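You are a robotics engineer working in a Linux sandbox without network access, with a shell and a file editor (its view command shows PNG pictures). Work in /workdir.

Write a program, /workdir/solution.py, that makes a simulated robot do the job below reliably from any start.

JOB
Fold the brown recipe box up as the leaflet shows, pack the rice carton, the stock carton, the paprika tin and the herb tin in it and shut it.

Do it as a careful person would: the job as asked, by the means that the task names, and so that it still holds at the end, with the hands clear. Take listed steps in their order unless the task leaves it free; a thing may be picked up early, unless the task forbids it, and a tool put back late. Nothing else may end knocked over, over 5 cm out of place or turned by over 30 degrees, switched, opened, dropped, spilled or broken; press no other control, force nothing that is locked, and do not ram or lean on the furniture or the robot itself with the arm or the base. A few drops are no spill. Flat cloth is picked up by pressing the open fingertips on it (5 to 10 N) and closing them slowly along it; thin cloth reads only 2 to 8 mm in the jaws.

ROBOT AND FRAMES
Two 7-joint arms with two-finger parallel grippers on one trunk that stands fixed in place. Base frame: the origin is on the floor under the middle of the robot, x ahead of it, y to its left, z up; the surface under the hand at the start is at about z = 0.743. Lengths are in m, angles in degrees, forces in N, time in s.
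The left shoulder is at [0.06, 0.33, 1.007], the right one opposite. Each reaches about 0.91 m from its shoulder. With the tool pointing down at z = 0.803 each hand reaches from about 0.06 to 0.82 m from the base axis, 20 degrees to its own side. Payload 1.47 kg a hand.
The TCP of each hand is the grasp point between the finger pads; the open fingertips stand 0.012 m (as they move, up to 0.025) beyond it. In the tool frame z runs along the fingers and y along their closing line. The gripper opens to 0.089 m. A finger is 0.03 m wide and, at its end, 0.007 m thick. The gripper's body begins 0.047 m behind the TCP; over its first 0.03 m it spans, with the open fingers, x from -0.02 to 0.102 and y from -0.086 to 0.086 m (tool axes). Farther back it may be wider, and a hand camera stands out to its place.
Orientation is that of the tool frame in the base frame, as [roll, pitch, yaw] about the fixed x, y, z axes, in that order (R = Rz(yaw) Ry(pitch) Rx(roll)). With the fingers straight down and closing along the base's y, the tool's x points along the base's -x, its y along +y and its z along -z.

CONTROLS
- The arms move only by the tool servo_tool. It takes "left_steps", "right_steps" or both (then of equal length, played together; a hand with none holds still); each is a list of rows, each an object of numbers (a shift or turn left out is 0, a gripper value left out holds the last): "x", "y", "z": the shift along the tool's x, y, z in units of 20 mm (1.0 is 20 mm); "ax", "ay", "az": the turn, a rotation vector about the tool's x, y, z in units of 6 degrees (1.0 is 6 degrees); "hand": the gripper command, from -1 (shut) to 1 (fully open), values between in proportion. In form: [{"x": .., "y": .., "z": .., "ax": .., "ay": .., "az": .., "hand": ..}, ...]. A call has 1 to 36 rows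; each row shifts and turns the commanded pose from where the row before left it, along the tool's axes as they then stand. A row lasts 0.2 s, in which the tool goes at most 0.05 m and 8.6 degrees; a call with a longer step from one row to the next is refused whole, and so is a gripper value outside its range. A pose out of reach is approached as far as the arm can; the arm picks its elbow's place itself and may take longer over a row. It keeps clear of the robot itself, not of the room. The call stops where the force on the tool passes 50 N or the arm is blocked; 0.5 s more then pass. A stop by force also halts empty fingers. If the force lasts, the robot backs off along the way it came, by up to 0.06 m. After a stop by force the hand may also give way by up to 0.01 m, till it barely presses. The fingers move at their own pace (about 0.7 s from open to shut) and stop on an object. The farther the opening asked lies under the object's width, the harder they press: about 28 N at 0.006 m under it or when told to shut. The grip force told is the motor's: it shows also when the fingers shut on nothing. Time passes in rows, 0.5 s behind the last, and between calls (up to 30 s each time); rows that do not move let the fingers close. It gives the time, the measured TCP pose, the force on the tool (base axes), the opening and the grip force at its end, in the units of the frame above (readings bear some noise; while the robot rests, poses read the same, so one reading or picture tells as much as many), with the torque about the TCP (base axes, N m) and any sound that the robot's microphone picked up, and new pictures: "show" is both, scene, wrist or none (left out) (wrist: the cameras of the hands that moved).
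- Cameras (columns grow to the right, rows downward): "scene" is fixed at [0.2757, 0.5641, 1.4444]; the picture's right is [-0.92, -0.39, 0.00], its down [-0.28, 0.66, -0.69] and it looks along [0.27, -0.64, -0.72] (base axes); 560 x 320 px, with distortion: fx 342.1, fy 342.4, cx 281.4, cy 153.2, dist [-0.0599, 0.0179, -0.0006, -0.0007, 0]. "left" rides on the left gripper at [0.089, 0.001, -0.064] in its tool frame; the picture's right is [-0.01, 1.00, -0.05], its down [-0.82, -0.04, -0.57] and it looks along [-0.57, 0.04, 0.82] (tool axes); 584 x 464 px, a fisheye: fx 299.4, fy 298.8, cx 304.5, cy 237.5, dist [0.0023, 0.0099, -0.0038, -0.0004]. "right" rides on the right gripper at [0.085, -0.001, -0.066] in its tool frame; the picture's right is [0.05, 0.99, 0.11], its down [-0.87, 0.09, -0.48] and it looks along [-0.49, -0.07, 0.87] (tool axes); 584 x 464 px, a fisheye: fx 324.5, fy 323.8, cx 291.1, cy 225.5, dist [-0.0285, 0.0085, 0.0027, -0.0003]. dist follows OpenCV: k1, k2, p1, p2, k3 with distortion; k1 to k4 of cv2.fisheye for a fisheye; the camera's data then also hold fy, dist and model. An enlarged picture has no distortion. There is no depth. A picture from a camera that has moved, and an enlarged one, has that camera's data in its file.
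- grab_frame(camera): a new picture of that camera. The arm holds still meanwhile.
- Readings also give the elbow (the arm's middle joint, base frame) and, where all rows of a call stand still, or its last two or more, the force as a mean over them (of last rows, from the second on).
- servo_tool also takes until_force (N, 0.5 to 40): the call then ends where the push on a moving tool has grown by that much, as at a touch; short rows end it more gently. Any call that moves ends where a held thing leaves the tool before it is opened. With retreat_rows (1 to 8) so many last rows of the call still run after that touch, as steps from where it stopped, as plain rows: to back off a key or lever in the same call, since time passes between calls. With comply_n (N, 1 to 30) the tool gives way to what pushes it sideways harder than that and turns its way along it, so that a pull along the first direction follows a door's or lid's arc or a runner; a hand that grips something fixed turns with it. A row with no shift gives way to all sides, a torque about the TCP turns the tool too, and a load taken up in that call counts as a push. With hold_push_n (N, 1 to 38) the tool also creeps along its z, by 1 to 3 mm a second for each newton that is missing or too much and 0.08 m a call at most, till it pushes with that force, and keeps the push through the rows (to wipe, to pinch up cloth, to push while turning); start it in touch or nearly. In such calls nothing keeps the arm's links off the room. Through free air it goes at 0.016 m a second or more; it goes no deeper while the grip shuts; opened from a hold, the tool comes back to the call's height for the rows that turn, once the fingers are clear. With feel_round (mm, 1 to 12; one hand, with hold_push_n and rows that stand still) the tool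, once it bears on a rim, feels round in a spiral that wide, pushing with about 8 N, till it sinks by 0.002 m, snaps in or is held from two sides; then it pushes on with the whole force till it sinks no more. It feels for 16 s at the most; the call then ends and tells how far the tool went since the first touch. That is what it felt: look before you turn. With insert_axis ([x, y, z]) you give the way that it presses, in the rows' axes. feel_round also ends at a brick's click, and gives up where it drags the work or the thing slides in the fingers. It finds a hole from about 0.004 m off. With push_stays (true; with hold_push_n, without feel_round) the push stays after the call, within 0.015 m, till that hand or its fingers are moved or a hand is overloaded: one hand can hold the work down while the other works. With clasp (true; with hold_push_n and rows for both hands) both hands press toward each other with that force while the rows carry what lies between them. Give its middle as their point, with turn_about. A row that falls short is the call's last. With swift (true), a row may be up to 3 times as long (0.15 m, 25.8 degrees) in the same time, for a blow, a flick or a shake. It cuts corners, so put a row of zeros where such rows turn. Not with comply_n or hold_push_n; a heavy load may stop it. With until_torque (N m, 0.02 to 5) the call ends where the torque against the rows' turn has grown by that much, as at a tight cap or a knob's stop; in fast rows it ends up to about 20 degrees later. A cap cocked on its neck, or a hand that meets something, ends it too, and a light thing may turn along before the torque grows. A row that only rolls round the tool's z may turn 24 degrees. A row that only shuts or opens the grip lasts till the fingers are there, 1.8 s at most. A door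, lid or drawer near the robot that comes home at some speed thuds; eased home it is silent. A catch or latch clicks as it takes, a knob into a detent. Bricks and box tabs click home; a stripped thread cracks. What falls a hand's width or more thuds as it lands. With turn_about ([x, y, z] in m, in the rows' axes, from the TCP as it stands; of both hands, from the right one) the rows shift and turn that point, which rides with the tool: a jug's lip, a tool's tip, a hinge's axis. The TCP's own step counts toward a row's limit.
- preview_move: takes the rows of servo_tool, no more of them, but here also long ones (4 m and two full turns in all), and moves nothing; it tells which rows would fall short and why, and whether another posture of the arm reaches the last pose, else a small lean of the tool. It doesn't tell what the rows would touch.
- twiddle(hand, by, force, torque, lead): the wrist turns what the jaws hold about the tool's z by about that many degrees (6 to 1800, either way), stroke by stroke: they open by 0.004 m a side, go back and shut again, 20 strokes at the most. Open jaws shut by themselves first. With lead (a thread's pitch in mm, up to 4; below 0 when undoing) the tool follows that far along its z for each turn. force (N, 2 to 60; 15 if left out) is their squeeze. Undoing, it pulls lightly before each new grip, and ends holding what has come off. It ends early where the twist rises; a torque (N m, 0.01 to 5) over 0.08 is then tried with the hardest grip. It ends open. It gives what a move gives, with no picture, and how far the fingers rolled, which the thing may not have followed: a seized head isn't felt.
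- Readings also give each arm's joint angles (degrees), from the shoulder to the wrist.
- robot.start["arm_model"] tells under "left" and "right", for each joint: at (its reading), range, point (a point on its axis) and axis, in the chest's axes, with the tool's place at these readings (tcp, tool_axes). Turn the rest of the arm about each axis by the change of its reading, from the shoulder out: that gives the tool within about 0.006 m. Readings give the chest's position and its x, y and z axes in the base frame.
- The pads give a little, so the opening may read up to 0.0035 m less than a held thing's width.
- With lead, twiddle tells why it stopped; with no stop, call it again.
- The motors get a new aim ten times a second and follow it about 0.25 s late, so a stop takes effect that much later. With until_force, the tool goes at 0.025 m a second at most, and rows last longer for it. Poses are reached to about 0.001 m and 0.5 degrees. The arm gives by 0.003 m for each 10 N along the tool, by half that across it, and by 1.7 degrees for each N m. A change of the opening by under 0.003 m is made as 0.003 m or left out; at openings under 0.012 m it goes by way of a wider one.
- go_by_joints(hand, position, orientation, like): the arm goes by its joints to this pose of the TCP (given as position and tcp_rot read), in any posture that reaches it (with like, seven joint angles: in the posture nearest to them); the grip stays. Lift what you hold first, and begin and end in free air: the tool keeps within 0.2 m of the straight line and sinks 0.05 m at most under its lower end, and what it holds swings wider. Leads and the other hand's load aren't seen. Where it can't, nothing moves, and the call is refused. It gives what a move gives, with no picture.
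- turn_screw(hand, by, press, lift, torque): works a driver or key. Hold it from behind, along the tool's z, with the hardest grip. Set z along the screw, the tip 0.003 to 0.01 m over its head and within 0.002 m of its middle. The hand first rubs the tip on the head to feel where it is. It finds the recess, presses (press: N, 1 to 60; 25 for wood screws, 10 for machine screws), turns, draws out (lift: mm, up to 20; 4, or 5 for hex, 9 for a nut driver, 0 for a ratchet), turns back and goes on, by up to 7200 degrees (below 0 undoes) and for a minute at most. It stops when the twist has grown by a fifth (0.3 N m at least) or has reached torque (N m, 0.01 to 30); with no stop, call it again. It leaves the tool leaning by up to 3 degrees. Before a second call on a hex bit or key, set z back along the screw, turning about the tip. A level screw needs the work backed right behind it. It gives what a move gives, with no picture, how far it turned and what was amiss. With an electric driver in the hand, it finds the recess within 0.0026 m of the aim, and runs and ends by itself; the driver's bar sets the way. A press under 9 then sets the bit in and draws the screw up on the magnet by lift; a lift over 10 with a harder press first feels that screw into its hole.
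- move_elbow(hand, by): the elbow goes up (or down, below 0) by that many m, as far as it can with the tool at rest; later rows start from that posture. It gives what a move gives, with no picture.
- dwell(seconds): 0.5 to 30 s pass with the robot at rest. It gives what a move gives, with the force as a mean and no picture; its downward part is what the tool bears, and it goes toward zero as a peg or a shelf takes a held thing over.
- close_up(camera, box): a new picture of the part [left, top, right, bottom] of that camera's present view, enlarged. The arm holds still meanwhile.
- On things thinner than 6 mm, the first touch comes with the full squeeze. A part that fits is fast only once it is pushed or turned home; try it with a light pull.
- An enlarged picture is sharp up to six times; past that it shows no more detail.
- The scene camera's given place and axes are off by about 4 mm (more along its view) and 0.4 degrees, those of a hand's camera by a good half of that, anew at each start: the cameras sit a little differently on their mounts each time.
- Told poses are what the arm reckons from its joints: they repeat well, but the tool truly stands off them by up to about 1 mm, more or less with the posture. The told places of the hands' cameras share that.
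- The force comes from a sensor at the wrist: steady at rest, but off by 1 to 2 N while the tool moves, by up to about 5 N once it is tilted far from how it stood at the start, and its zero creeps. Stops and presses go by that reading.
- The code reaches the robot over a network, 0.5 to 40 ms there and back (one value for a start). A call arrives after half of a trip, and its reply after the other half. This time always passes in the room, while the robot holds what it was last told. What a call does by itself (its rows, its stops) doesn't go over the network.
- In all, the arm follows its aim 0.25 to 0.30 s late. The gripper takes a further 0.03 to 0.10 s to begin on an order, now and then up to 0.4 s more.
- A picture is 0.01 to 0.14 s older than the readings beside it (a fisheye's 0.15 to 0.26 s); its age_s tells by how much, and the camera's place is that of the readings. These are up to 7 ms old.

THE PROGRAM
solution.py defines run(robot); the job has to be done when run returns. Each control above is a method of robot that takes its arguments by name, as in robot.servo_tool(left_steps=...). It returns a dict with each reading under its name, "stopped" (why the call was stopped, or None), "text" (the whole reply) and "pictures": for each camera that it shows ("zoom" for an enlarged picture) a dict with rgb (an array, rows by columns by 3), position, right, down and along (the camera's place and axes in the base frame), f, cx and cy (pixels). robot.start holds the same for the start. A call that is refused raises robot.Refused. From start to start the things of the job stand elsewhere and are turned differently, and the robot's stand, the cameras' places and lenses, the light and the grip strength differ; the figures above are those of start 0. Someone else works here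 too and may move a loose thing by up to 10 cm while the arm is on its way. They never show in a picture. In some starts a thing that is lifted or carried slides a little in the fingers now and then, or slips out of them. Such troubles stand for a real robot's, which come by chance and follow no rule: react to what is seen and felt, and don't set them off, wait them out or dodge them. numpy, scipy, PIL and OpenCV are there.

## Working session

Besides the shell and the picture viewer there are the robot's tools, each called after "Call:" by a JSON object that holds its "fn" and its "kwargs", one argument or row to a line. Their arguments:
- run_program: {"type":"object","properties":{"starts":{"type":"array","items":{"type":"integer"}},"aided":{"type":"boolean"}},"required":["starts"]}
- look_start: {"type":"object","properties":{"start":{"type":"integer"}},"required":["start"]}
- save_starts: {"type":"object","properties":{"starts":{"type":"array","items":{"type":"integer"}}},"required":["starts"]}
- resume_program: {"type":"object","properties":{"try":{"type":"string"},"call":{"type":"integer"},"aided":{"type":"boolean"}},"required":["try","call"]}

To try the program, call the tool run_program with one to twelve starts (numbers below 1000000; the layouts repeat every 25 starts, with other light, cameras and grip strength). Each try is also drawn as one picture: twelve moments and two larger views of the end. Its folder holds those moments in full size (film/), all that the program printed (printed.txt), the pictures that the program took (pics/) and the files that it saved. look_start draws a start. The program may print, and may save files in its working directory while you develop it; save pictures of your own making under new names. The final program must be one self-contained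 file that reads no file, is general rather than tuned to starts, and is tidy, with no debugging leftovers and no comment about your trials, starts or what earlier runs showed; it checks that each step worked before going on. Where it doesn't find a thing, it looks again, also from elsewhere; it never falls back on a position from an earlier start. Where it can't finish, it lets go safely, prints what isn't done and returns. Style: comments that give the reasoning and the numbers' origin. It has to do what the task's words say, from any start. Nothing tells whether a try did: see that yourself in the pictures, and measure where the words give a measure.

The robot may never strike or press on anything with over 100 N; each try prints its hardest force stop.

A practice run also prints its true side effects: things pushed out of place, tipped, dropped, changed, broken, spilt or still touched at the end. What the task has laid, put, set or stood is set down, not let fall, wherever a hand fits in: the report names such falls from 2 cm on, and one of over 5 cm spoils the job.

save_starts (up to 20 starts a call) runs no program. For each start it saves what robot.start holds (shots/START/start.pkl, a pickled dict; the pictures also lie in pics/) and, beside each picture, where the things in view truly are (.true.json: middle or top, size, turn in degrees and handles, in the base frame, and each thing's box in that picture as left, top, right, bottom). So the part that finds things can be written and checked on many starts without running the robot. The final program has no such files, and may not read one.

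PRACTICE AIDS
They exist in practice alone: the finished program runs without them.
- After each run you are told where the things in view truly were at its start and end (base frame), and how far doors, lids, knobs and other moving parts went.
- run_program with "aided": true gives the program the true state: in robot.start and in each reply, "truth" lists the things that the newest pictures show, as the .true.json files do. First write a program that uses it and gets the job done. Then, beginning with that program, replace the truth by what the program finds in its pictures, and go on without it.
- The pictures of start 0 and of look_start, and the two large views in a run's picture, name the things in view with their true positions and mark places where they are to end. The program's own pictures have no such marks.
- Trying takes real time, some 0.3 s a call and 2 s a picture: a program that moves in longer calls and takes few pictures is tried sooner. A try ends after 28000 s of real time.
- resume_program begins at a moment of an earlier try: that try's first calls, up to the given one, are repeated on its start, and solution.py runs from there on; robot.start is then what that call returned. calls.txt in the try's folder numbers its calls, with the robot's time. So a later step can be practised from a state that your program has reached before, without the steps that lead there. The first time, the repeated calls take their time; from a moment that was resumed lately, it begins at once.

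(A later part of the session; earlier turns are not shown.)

```bash
cd /workdir && wc src/*.py && cat src/a_base.py src/b_box.py
```

```text
  256  1488 11746 src/a_base.py
   95   690  4778 src/b_box.py
  394  2506 20907 src/c_vision.py
  136   812  6829 src/d_bench.py
  366  2343 18149 src/e_goods.py
  552  3823 28655 src/f_fold.py
   24    90   819 src/g_run.py
 1823 11752 91883 total
import contextlib
import re

import cv2
import numpy as np
from scipy import ndimage, optimize
from scipy.spatial.transform import Rotation

HANDS = ("left", "right")
SIDE = {"left": -1, "right": 1}
OTHER = {"left": "right", "right": "left"}
UP = np.array([0.0, 0.0, 1.0])

# The gripper, from the robot's description.
OPEN = 0.089
FINGER_WIDTH = 0.031
FINGER_END = 0.0065
# A row may go 0.05 m and 8.6 degrees; a call has 36 rows at most.
ROW_SHIFT, ROW_TURN, CALL_ROWS, ROW_TIME = 0.045, 8.3, 36, 0.2


class Trouble(Exception):
    """A step did not work and cannot be put right."""


# ---------------------------------------------------------------- geometry

def sin(degrees):
    return np.sin(np.radians(degrees))


def cos(degrees):
    return np.cos(np.radians(degrees))


def vec(*values):
    return np.array(values, float)


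def unit(v):
    v = np.asarray(v, float)
    return v / np.linalg.norm(v, axis=-1, keepdims=True)


def turn(axis, degrees):
    return Rotation.from_rotvec(unit(axis) * np.radians(degrees)).as_matrix()


def wrap(degrees, period=360.0):
    return (degrees + period / 2) % period - period / 2


def sweep(first, last, step):
    """Values from first (left out) to last, no more than step apart."""
    return np.linspace(first, last, max(1, int(np.ceil(abs(last - first) / step))) + 1)[1:]


def tip_reach(opening):
    """How far the fingertips stand beyond the TCP. They swing on 55 mm links, which gives
    the 12 mm (open) to 25 mm of the robot's description."""
    return np.sqrt(0.055 ** 2 - (opening / 2 - 0.009) ** 2) - 0.030


def finger_thickness(height):
    """From the pad's face to the finger's back, at a height above its tip (measured on the gripper)."""
    return np.interp(height, (0.040, 0.045, 0.050, 0.058), (0.013, 0.017, 0.023, 0.033))


class Pose:
    """A hand's TCP, its axes (as columns) and its opening, in the base frame."""

    def __init__(self, p, axes, opening):
        self.p, self.axes, self.opening = np.asarray(p, float), axes, opening

    def moved(self, shift):
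        return Pose(self.p + shift, self.axes, self.opening)

    def opened(self, opening):
        return Pose(self.p, self.axes, opening)

    def turned(self, point, axis, degrees):
        r = turn(axis, degrees)
        return Pose(point + r @ (self.p - point), r @ self.axes, self.opening)

    @property
    def tip(self):
        return self.p + self.axes[:, 2] * tip_reach(self.opening)

    def extent(self, direction):
        """How far the fingertips' corners stand out from their middle in a direction."""
        x, y, _ = np.abs(direction @ self.axes)
        return x * FINGER_WIDTH / 2 + y * (self.opening / 2 + FINGER_END)

    def backed(self, direction, gap=0.0):
        """Set back so that the leading corner, not the middle, is a gap short of the tip's place."""
        return self.moved(-direction * (self.extent(direction) + gap))


def hand_axes(hand, lean, spin):
    """Tool axes from a lean (the level direction in which the wrist lies from the fingertips,
    as long as the tilt in degrees) and a spin. At spin 0 the hand's camera is on the robot's
    side, at 90 toward the other hand; the last joint allows about 0 to 320 on both arms."""
    tilt = Rotation.from_rotvec(np.radians([-lean[1], lean[0], 0.0])).as_matrix()
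    return tilt @ turn(UP, -SIDE[hand] * spin) @ np.diag([-1.0, 1.0, -1.0])


def lean_and_spin(hand, axes):
    """The inverse of hand_axes."""
    wrist = -axes[:, 2]
    level = np.hypot(wrist[0], wrist[1])
    lean = wrist[:2] / max(level, 1e-9) * np.degrees(np.arctan2(level, wrist[2]))
    x = hand_axes(hand, lean, 0).T @ axes[:, 0]
    return lean, (SIDE[hand] * np.degrees(np.arctan2(x[1], x[0])) + 45) % 360 - 45


# ---------------------------------------------------------------- the arms

class Arms:
    """Moves the hands through absolute poses. Rows count from the commanded pose, not the
    measured one, so that pose is tracked here. Both hands get rows in every call, which keeps
    up the push of a hand that holds the work."""

    def __init__(self, robot):
        self.robot, self.reply = robot, robot.start
        self.aim = {hand: self.measured(hand) for hand in HANDS}
        self.zero = {hand: np.zeros(3) for hand in HANDS}
        self.heard, self.carrier = "", None

    def measured(self, hand):
        axes = Rotation.from_euler("xyz", self.reply[hand + "_tcp_rot"], degrees=True)
        return Pose(self.reply[hand + "_position"], axes.as_matrix(), self.reply[hand + "_width"])

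    def tare(self, hand):
        """The wrist sensor's zero depends on the tilt, so it is taken anew before a touch."""
        self.zero[hand] = np.array(self.reply[hand + "_force"])

    def settle(self, hand):
        """For a hand in free air. The elbow wanders over many moves, which uses up the last
        joint's range; with an upright hand the fifth joint shows how far. Relative rows add up
        their errors, by some 2 mm in a long swing. Both are put right, and the sensor is tared."""
        goal = self.aim[hand]
        if goal.axes[2, 2] < -0.99 and abs(self.reply[hand + "_joint angles"][4]) > 22:
            with contextlib.suppress(self.robot.Refused):
                self.reply = self.robot.move_elbow(hand=hand, by=0.2)
        drift = self.measured(hand).p - goal.p
        if np.linalg.norm(drift) > 0.0013 and np.linalg.norm(self.reply[hand + "_force"]) < 6:
            self.aim[hand] = goal.moved(drift)
            self.move(hand, goal)
        self.tare(hand)

    def force(self, hand):
        return np.array(self.reply[hand + "_force"]) - self.zero[hand]

    @staticmethod
    def _row(a, b):
        shift = a.axes.T @ (b.p - a.p) / 0.02
        twist = Rotation.from_matrix(a.axes.T @ b.axes).as_rotvec(degrees=True) / 6
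        grip = np.clip(2 * b.opening / OPEN - 1, -1, 1)
        return dict(zip(("x", "y", "z", "ax", "ay", "az", "hand"), map(float, [*shift, *twist, grip])))

    def fill(self, paths, step=ROW_SHIFT):
        """Both hands' paths, equally long and cut into pieces that fit a row."""
        filled = {hand: [self.aim[hand]] for hand in HANDS}
        for i in range(max(len(path) for path in paths.values())):
            legs, count = {}, 1
            for hand in HANDS:
                a = filled[hand][-1]
                b = paths[hand][i] if i < len(paths.get(hand, ())) else a
                twist = Rotation.from_matrix(a.axes.T @ b.axes).as_rotvec()
                legs[hand] = a, b, twist
                count = max(count, int(np.ceil(np.linalg.norm(b.p - a.p) / step)),
                            int(np.ceil(np.degrees(np.linalg.norm(twist)) / ROW_TURN)))
            for hand, (a, b, twist) in legs.items():
                for t in np.arange(1, count + 1) / count:
                    filled[hand].append(Pose(a.p + t * (b.p - a.p),
                                             a.axes @ Rotation.from_rotvec(t * twist).as_matrix(),
                                             a.opening + t * (b.opening - a.opening)))
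        return filled

    def play(self, paths, step=ROW_SHIFT, **options):
        """Runs {hand: [poses]} together. True if an until_force touch ended it."""
        while any(paths.values()):
            filled = self.fill(paths, step)
            rows = {hand + "_steps": [self._row(a, b) for a, b in zip(poses, poses[1:CALL_ROWS + 1])]
                    for hand, poses in filled.items()}
            self.reply = self.robot.servo_tool(**rows, **options)
            self.heard += str(self.reply.get("heard", ""))
            stopped, text = self.reply["stopped"], self.reply["text"]
            row = re.search(r"stopped in row (\d+)", text)
            done = int(row.group(1)) if row else len(rows["left_steps"])
            short = [hand for hand in HANDS if hand + " hand out of reach" in text]
            for hand, poses in filled.items():
                lost = stopped or hand in short
                self.aim[hand] = self.measured(hand).opened(poses[done].opening) if lost else poses[done]
            # The robot also stops when a flap that slides between the open fingers leaves one of them.
            false_alarm = stopped and "left the tool" in stopped and not self.carrier
            if stopped and not false_alarm and "until_force" in options:
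                return True
            if short or (stopped and not false_alarm):
                raise Trouble(stopped or f"the {short[0]} hand fell short of its aim")
            paths = {hand: poses[done + (not stopped):] for hand, poses in filled.items()}
        return False

    def move(self, hand, *poses, step=ROW_SHIFT, **options):
        return self.play({hand: list(poses)}, step, **options)

    def shift(self, hand, by, step=ROW_SHIFT):
        self.move(hand, self.aim[hand].moved(by), step=step)

    def wait(self, seconds):
        self.move("left", *[self.aim["left"]] * max(1, round(seconds / ROW_TIME)))

    def route(self, hand, goal, height, start=None):
        """Poses that go up to a fingertip height, over and down to the goal. Lean and spin change
        on the way over, so the last joint always turns the way that it can. A hand that leans
        toward its own shoulder lines up with the forearm, where the wrist flips; so the way to
        and from a lean toward the robot bulges toward the other arm."""
        start = start or self.aim[hand]
        a, b = (pose.tip + UP * max(0.0, height - pose.tip[2]) for pose in (start, goal))
        (lean_a, spin_a), (lean_b, spin_b) = (lean_and_spin(hand, pose.axes) for pose in (start, goal))
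        around = any(lean[0] < -12 and SIDE[hand] * lean[1] > -12 for lean in (lean_a, lean_b))
        bulge = vec(0, SIDE[hand] * 15) * (around and np.linalg.norm(lean_b - lean_a) > 15)
        swing = np.hypot(spin_b - spin_a, np.linalg.norm(lean_b - lean_a) + 2 * np.linalg.norm(bulge))
        count = int(max(np.linalg.norm(b - a) / ROW_SHIFT, swing / ROW_TURN) * 1.1) + 1
        poses = [start.moved(a - start.tip)]
        for t in np.arange(1, count + 1) / count:
            lean = lean_a + t * (lean_b - lean_a) + 4 * t * (1 - t) * bulge
            axes = hand_axes(hand, lean, spin_a + t * (spin_b - spin_a))
            poses.append(Pose(a + t * (b - a) - axes[:, 2] * tip_reach(goal.opening), axes, goal.opening))
        # Stops act 0.25 s late; at 12 mm a row a knock on the way down stays well under 100 N.
        return poses + [goal.moved(UP * z) for z in sweep(b[2] - goal.tip[2], 0, 0.012)]

    def reseat(self, hand, pose):
        """Goes to a pose in the posture that all later moves count on: elbow up and a little
        outward, wrist not flipped, last joint far from its ends."""
        orientation = Rotation.from_matrix(pose.axes).as_euler("xyz", degrees=True)
        self.reply = self.robot.go_by_joints(hand=hand, position=pose.p.tolist(), orientation=orientation.tolist(),
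                                             like=[20, -15, -5, 130, -2, 62, -78])
        self.aim[hand] = pose.opened(self.aim[hand].opening)

    def press(self, hand, direction, newtons, travel, step=0.0015):
        """Advances in small steps until the hand pushes with that force; False if it has gone
        the travel without. Arm and fingers together give about 1 mm for 2.2 N."""
        gone = 0.0
        for _ in range(int(travel / step) + 6):
            missing = newtons + self.force(hand) @ direction
            if abs(missing) < 0.15 * newtons + 0.3:
                return True
            if gone >= travel:
                break
            advance = np.clip(missing / 2200, -step, step)
            self.shift(hand, direction * advance)
            gone += advance
        return -self.force(hand) @ direction > 0.5 * newtons


# ---------------------------------------------------------------- the box

CARD = 0.003


def cut_pattern(length, width, height):
    """The flat blank that the leaflet draws, for a box of that size. Coordinates: u along the
    box's length to the right, v from the front wall toward the lid, from the floor's middle.
    Gives {panel: (parent, a point of its crease, the way it points from there, outline)}.
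    The allowances are the die's: one card thickness for each layer that a panel has to pass."""
    a, b = length / 2, width / 2
    ear, lid = a - 0.0035, a - 0.0112
    rim = b + height
    nose = rim + width - 0.003
    ear_end, wing, tuck = ear + b - 0.0045, 0.85 * height, 0.9 * height
    inner, inner_end = a + height + 0.007, a + 2 * height + 0.0057

    def both(half):
        return half + [(-u, v) for u, v in half[::-1]]

    panels = {
        "floor": (None, (0, 0), (0, 1), both([(a, -b), (a, b)])),
        "front": ("floor", (0, -b), (0, -1), both([(ear, -rim), (ear, -b)])),
        "back": ("floor", (0, b), (0, 1), both([(ear, b), (ear, rim)])),
        "lid": ("back", (0, rim), (0, 1), both([(lid, rim), (lid, nose)])),
        "tuck": ("lid", (0, nose), (0, 1), both([
            (lid - 0.003, nose), (lid - 0.004, nose + tuck - 0.02),
            (lid - 0.010, nose + tuck - 0.006), (lid - 0.024, nose + tuck)])),
    }
    for hand, s in SIDE.items():
        half = {
            "outer": ("floor", a, [(a, -b - 0.001), (a + height, -b - 0.001),
                                   (a + height, b + 0.001), (a, b + 0.001)]),
            "top": (hand + " outer", a + height, [(a + height, 0.0025 - b), (inner, 0.0025 - b),
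                                                  (inner, b - 0.0025), (a + height, b - 0.0025)]),
            "inner": (hand + " top", inner, [(inner, 0.0025 - b), (inner_end, 0.006 - b),
                                             (inner_end, b - 0.006), (inner, b - 0.0025)]),
            "wing": ("lid", lid, [(lid, rim + 0.003), (lid + 0.15 * wing, rim + 0.0045),
                                  (lid + 0.45 * wing, rim + 0.11 * width),
                                  (lid + 0.72 * wing, rim + 0.24 * width),
                                  (lid + wing, rim + 0.44 * width), (lid + wing, nose - 0.027),
                                  (lid, nose - 0.008)]),
        }
        for wall, t in (("front", -1), ("back", 1)):
            outline = [(ear, b + 0.0035), (ear_end, b + 0.003), (ear_end, rim - 0.018),
                       (ear + 0.6 * (ear_end - ear), rim - 0.0045), (ear, rim - 0.002)]
            half[wall + " ear"] = (wall, ear, [(u, t * v) for u, v in outline[::t]])
        for name, (parent, crease, outline) in half.items():
            panels[f"{hand} {name}"] = (parent, (s * crease, 0), (s, 0), [(s * u, v) for u, v in outline[::s]])
    return panels


class Box:
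    """Where the box lies, how large it is and how far each crease is folded (degrees).
    Its origin is on the table under the floor's middle; at heading 0 the lid points along x."""

    def __init__(self, origin, heading, size, folds=None):
        self.origin, self.heading = np.array(origin, float), float(heading)
        self.length, self.width, self.height = self.size = tuple(size)
        self.folds = dict(folds or {})

    @property
    def axes(self):
        return turn(UP, self.heading - 90)

    def moved(self, origin, heading):
        return Box(origin, heading, self.size, self.folds)

    def way(self, hand, out, back, up):
        """A direction, with the first coordinate counted toward that hand's own side."""
        return self.axes @ vec(SIDE[hand] * out, back, up)

    def at(self, hand, out, back, up):
        return self.origin + self.way(hand, out, back, up)

    def pose(self, hand, tip, lean=(0, 0), spin=0, opening=0.0):
        """The hand with the middle of its fingertips at a point, leaning (outward, backward)."""
        axes = hand_axes(hand, self.way(hand, *lean, 0), spin - SIDE[hand] * self.heading)
        return Pose(tip - axes[:, 2] * tip_reach(opening), axes, opening)

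    def panels(self):
        """{panel: (outline of its middle plane, normal of its inner face)} in the base frame."""
        frames, placed = {None: (self.axes, self.origin + UP * CARD / 2)}, {}
        for name, (parent, crease, way, outline) in cut_pattern(*self.size).items():
            r, t = frames[parent]
            fold = turn((way[1], -way[0], 0), self.folds.get(name, 0.0))
            crease = vec(*crease, 0)
            r, t = frames[name] = r @ fold, t + r @ (crease - fold @ crease)
            placed[name] = np.array(outline) @ r[:, :2].T + t, r[:, 2]
        return placed

    def outlines(self):
        return [outline for outline, _ in self.panels().values()]
```

```bash
cd /workdir && cat src/d_bench.py src/g_run.py && cat dv.py dev/w.py ed.py
```

```text
# ---------------------------------------------------------------- the bench

WALLS = ("front", "back")


class Bench:
    """The arms and cameras, and all that is known of the table, the box and the goods."""

    def __init__(self, robot):
        self.robot, self.arms = robot, Arms(robot)
        self.cameras = {hand: Camera() for hand in HANDS}
        self.table, self.items, self.packed, self.latest = None, {}, [], []
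        # A middling mailer box on a surface at the stated height; the survey replaces all of it.
        self.box = Box((0.5, 0.0, 0.743), 0.0, (0.21, 0.136, 0.062))

    @property
    def level(self):
        return self.box.origin[2]

    def go(self, goals, height=0.1):
        """Takes hands to poses by way of a height above the table. They take turns if their
        cameras, which stand 0.1 m out from the fingers, would meet."""
        routes = {hand: self.arms.route(hand, goal, self.level + height) for hand, goal in goals.items()}
        left, right = ([pose.p + 0.1 * pose.axes[:, 0] for pose in poses] for poses in self.arms.fill(routes).values())
        apart = np.linalg.norm(np.subtract(left, right), axis=1).min() > 0.06
        for turn_of in [routes] if apart else [{hand: routes[hand]} for hand in routes]:
            self.arms.play(turn_of)
        for hand in goals:
            self.arms.settle(hand)

    def hover(self, hand, out, back, lean, spin, up=CARD):
        """Shut fingers with their lowest corner 4 mm over a point of the box."""
        return self.box.pose(hand, self.box.at(hand, out, back, up), lean, spin).backed(-UP, 0.004)

    def press_down(self, hand, newtons, travel):
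        if not self.arms.press(hand, -UP, newtons, travel, 0.006):
            raise Trouble(f"the {hand} hand found nothing to press on")

    def stand_clear(self):
        """Sets down what is carried, lets go of the card and draws the hands back along their
        fingers, as far as each of these moves can be made."""
        arms, failure = self.arms, contextlib.suppress(Trouble, self.robot.Refused)
        if arms.carrier:
            with failure:
                arms.move(arms.carrier, arms.aim[arms.carrier].moved(-UP * 0.1), until_force=3)
            arms.carrier = None
        for hand in HANDS:
            here = arms.measured(hand)
            eased = here.opened(min(OPEN, here.opening + 0.012) if here.opening > 0.001 else 0.0)
            for back in (0.0, 0.04, 0.08):
                with failure:
                    arms.move(hand, eased.moved(-back * here.axes[:, 2]), step=0.012)

    def views(self, hands=HANDS):
        self.latest = [View(self.robot.grab_frame(camera=hand)["pictures"][hand], self.cameras[hand]) for hand in hands]
        return self.latest

    def overhead(self, hand, x, y, spin):
        return Pose((x, -SIDE[hand] * y, self.level + 0.32), hand_axes(hand, (0, 0), spin), 0.0)

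    def scan(self):
        """Pictures of the whole table. The cameras look outward, back, inward and ahead, so
        that nothing stays hidden and the errors of their mounts show."""
        views = []
        for place in ((0.55, 0.17, 90), (0.62, 0.17, 180), (0.55, 0.2, 270), (0.4, 0.17, 20)):
            self.go({hand: self.overhead(hand, *place) for hand in HANDS}, 0.29)
            views += self.views()
        return views

    def survey(self):
        for hand in HANDS:
            self.arms.reseat(hand, self.overhead(hand, 0.45, 0.27, 90))
        for _ in range(3):
            views = self.scan()
            balance(views, self.level)
            self.box, share = fit_box(views, search_box(views, self.box, range(-180, 180, 5)), height_doubt=0.01)
            if share > 0.5:
                break
        else:
            raise Trouble("the flat box is not to be seen")
        self.feel_level()
        self.box, _ = fit_box(views, self.box, reaches=(0.005, 0.003), height_doubt=1e-5)
        for name in PRINTS:
            self.items[name] = measure_item(views, name, self.level) or self.search(name)
        covered = footprint(self.box.outlines(), 0.008) | footprint([i.outline() for i in self.items.values()], 0.025)
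        self.table = Table(views, self.level, covered)

    def feel_level(self):
        """A touch on the flat card gives the table's height to half a millimetre."""
        hand = "left" if self.box.origin[1] > 0 else "right"
        tip = self.box.at(hand, 0, 0.02, 0.015)
        self.go({hand: Pose(tip + UP * tip_reach(0.0), hand_axes(hand, (0, 0), 20), 0.0),
                 OTHER[hand]: self.overhead(OTHER[hand], 0.42, 0.25, 20)}, 0.05)
        if not self.arms.move(hand, self.arms.aim[hand].moved(-UP * 0.025), step=0.002, until_force=3):
            raise Trouble("the table is not at the height that the cameras show")
        self.box.origin[2] = self.arms.measured(hand).tip[2] - CARD + 0.0003
        self.arms.shift(hand, UP * 0.05)

    def search(self, name):
        for _ in range(2):
            item = measure_item(self.scan(), name, self.level)
            if item:
                return item
        raise Trouble(f"the {name} is not to be seen")

    def lookout(self, hand, spin):
        """The pose that puts the camera over the box's front corner on the hand's side. From
        there the walls stand out against the table; at spin 270 the lid is in view as well."""
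        pose = self.box.pose(hand, self.box.at(hand, 0.21 if spin else 0.14, -0.09 if spin else -0.12, 0.17), spin=spin)
        return pose.moved(-0.088 * pose.axes[:, 0])

    def look(self, hands=HANDS, folds=(), spin=270):
        """Finds the box anew, with free hands."""
        self.go({hand: self.lookout(hand, spin) for hand in hands}, 0.11)
        return self.locate(hands, folds)

    def locate(self, hands, folds=()):
        """Fits the box where it should be. If it is not there, it is looked for all over the
        pictures, and then, if no hand holds anything, from other places."""
        views = self.views(hands)
        # A wide search may catch on a wrong edge of a box that has hardly moved.
        wide, narrow = fit_box(views, self.box, folds), fit_box(views, self.box, folds, (0.005, 0.003))
        box, share = narrow if narrow[1] > wide[1] + 0.1 else wide
        busy = any(self.arms.measured(hand).opening > self.arms.aim[hand].opening + 0.0008 for hand in HANDS)
        for again in (False, True):
            if share > 0.6 or (again and (share > 0.4 or busy)):
                break
            views = self.scan() if again else views
            guess = search_box(views, self.box, self.box.heading + np.arange(-40, 41, 5))
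            box, share = max((box, share), fit_box(views, guess, folds), key=lambda fit: fit[1])
        if share < 0.3:
            raise Trouble("the box does not look as it should")
        self.box = box
        return box


# ---------------------------------------------------------------- the job

STEPS = (
    ("finding the box and the goods", Bench.survey),
    ("laying the flat box out", lay_out),
    ("raising the front and back walls", raise_walls),
    ("folding the ears in", fold_ears),
    ("rolling the side walls in", fold_sides),
    ("packing the goods", pack),
    ("folding the lid's wings", fold_wings),
    ("shutting the lid", shut_lid),
)


def run(robot):
    bench = Bench(robot)
    for number, (_, step) in enumerate(STEPS):
        try:
            step(bench)
        except (Trouble, robot.Refused) as trouble:
            bench.stand_clear()
            print(f"Stopped: {trouble}. Not done: {', '.join(name for name, _ in STEPS[number:])}.")
            return
    print("The box is folded, packed and shut.")
"""dv.py first last [try call [pre]] -> dev solution.py"""
import sys,glob,py_compile
a=sys.argv[1:]; s=''.join(open(f).read() for f in sorted(glob.glob('src/*.py')))+open('dev/w.py').read()
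st=open(f'runs/{a[2]}/state_{a[3]}.pkl','rb').read() if len(a)>2 else None
s+=f'FIRST,LAST,N0,PRE,STATE={a[0]},{a[1]},{a[3] if st else 0},{a[4] if len(a)>4 else None!r},{st!r}\n'
open('solution.py','w').write(s); py_compile.compile('solution.py',doraise=True)


# ---- dev wrapper: logs to dev.txt, makes no calls of its own
import pickle, time, traceback
np.set_printoptions(precision=1, suppress=True, linewidth=250)
def say(*a):
    with open('dev.txt','a') as o: print(f'[{LOG.n} {LOG.t:.0f}s]',*a,file=o)
class Log:
    def __init__(s,r): s.r=r; s.n=N0; s.start=r.start; s.Refused=r.Refused; s.t=0; s.T={}; s.fresh={}
    def __getattr__(s,k):
        f=getattr(s.r,k)
        def g(*a,**kw):
            s.n+=1; r=f(*a,**kw); s.t=r.get('time_s',s.t)
            if k!='grab_frame': s.fresh={}
            for t in (r.get('truth') or []) if r.get('pictures') else []: s.T[t['name']]=s.fresh[t['name']]=t
            with open('log.pkl','ab') as o: pickle.dump((s.n,k,kw,{x:v for x,v in r.items() if x!='pictures'}),o)
            if k=='servo_tool':
                ex=[l for l in r['text'].split('\n') if l and not l.startswith(('time','left_','right_','chest','left joints','right joints')) and 'as was asked' not in l and not l.startswith('stops so far')]
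                if ex: say('   #',str(ex)[:200])
            return r
        return g
def short(n): return n.replace('brown recipe box ','').replace('wall top','top').replace(' wall','').replace(' flap','')
def compare(b,tag):
    T=LOG.fresh; t=T.get('brown recipe box'); F={short(k):v['now'] for k,v in T.items() if 'now' in v}
    ab=lambda k:''.join(w[0] for w in k.split()) if ' ' in k else k
    say(tag,'at',b.origin[:2]*1000,'%.1f'%b.heading,'err',t and ((b.origin-t['centre'])[:2]*1000,round(wrap(b.heading-t['yaw']-90),1),t['tilt']),
        ' '.join(f'{ab(k)}={v:.0f}'+(f'({b.folds[k]-v:+.0f})' if k in b.folds else '') for k,v in sorted(F.items()) if abs(v)>1.5))
def hook(owner,name,after=None,save=False):
    f=owner[name] if isinstance(owner,dict) else getattr(owner,name)
    def g(*a,**k):
        if not after: say('>',name,*[x for x in a[1:] if isinstance(x,(str,int,float))])
        if save:
            b=a[0]; st={x:v for x,v in vars(b).items() if x not in('robot','arms','latest')},{x:v for x,v in vars(b.arms).items() if x not in('robot','reply')}
            with contextlib.suppress(Exception): pickle.dump(flat(st),open(f'state_{LOG.n}.pkl','wb'))
        r=f(*a,**k)
        try: after and after(r,*a,**k)
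        except Exception as e: say('hook',repr(e))
        return r
    g.__name__=name
    owner.__setitem__(name,g) if isinstance(owner,dict) else setattr(owner,name,g)
def flat(x):
    if type(x) in(list,tuple): return type(x)(map(flat,x))
    if type(x) is dict: return {k:flat(v) for k,v in x.items()}
    if type(x).__name__ in('Pose','Box','Item','Table','Camera','Grasp'): return {'__c':type(x).__name__,**flat(vars(x))}
    return x
def unflat(x):
    if type(x) in(list,tuple): return type(x)(map(unflat,x))
    if type(x) is dict:
        d={k:unflat(v) for k,v in x.items()}
        if '__c' not in d: return d
        c=globals()[d.pop('__c')]; o=c.__new__(c); vars(o).update(d); return o
    return x
def item_seen(r,views,item,*a,**k):
    t=LOG.fresh.get(item.name) or LOG.T.get(item.name)
    say('  item',item.name,r and (r.foot[:2]*1000,r.size*1000),'err',r and t and ((r.foot-t['centre'])[:2]*1000,0 if r.round else round(wrap(r.heading-t['yaw']-90,180)),(r.size-np.array(t['size'])[[1,0,2]])*1000))
def snap(bench,tag=''):
    b=bench.box; c=SCENE; P=b.origin+UP*0.07-c['position']; z=P@c['along']; u,v=c['cx']+c['f']*(P@c['right'])/z,c['cy']+c['f']*(P@c['down'])/z; r=0.12*c['f']/z
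    T={t['name']:t for t in LOG.close_up(camera='scene',box=[int(x) for x in (max(0,u-r*1.7),max(0,v-r),min(560,u+r*1.7),min(320,v+r))]).get('truth') or []}
    f=lambda v:' '.join('%.0f'%x for x in v); t=T.get('brown recipe box'); A=bench.arms
    say(tag,' '.join(f"{h[0].upper()} {f((A.measured(h).tip-b.origin)@b.axes*1000)} F {np.array(A.reply[h+'_force'])@b.axes}" for h in HANDS),
        t and ((np.array(t['centre'])-b.origin)@b.axes*1000,round(wrap(t['yaw']+90-b.heading)),t['tilt']),
        ' '.join(f"{''.join(w[0] for w in short(k).split()) if ' ' in short(k) else short(k)[:4]}={v['now']:.0f}" for k,v in sorted(T.items()) if short(k) in WATCH),
        ' '.join(f"{k[-8:]} {f(((np.array(v['centre'])-t['centre'])@turn(UP,t['yaw'])*1000))}" for k,v in sorted(T.items()) if short(k) in PLACES and t))
PLACES=()
WATCH=('lid','tuck','front','back')
def split(bench,n,lim=0.007):
    """from now on, long calls are cut into pieces with a picture after each"""
    global SCENE
    SCENE={k:np.array(v) for k,v in LOG.grab_frame(camera='scene')['pictures']['scene'].items() if k in('position','along','right','down','f','cx','cy')}
    play=Arms.play
    def cut(s,paths,step=ROW_SHIFT,**o):
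        if step>lim or o: return play(s,paths,step,**o)
        F=s.fill(paths,step)
        for i in range(1,len(F['left']),n):
            play(s,{h:p[i:i+n] for h,p in F.items()}); snap(bench)
    Arms.play=cut
_run=run
def run(robot):
    global LOG,STEPS
    LOG=Log(robot); G=globals()
    hook(G,'fit_box',lambda r,*a,**k:compare(r[0],'  fit %d %.2f'%(len(a[0]),r[1])))
    hook(G,'fit_item',item_seen)
    for n in HOOKS.split():
        if n in G: hook(G,n,save=True)
    STEPS=tuple((n,G.get(f.__name__,f)) for n,f in STEPS)[FIRST:LAST+1]
    if STATE:
        init=Bench.__init__
        def again(s,r):
            init(s,r); a,b=unflat(pickle.loads(STATE)); vars(s).update(a); vars(s.arms).update(b)
        Bench.__init__=again
    if PRE: STEPS=(('pre',lambda bench:(G.update(bench=bench),exec(PRE,G))),)+STEPS
    try: _run(LOG)
    except Exception: print(traceback.format_exc()[-700:])
    LOG.grab_frame(camera='scene'); say('end',{short(k):round(v['now']) for k,v in LOG.fresh.items() if 'now' in v})
HOOKS='lay_out raise_walls fold_ears fold_sides pack fold_wings slide raise_back_wall raise_front_wall hold_front_wall fold_ear nudge_back_wall clamp_ears stand_side_up roll_side_in seat_tabs pack_item pick carry shove set_aside fold_wing shut_lid tuck_in set_down drag look_inside'
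def sub(f,*pairs):
    import glob
    p=glob.glob(f'/workdir/src/{f}*.py')[0]; s=open(p).read()
    for a,b in zip(pairs[::2],pairs[1::2]):
        if isinstance(a,tuple): i=s.index(a[0]); j=s.index(a[1],i+1) if a[1] else len(s); s=s[:i]+b+s[j:]
        else: assert s.count(a)==1,(s.count(a),a); s=s.replace(a,b)
    open(p,'w').write(s)
```

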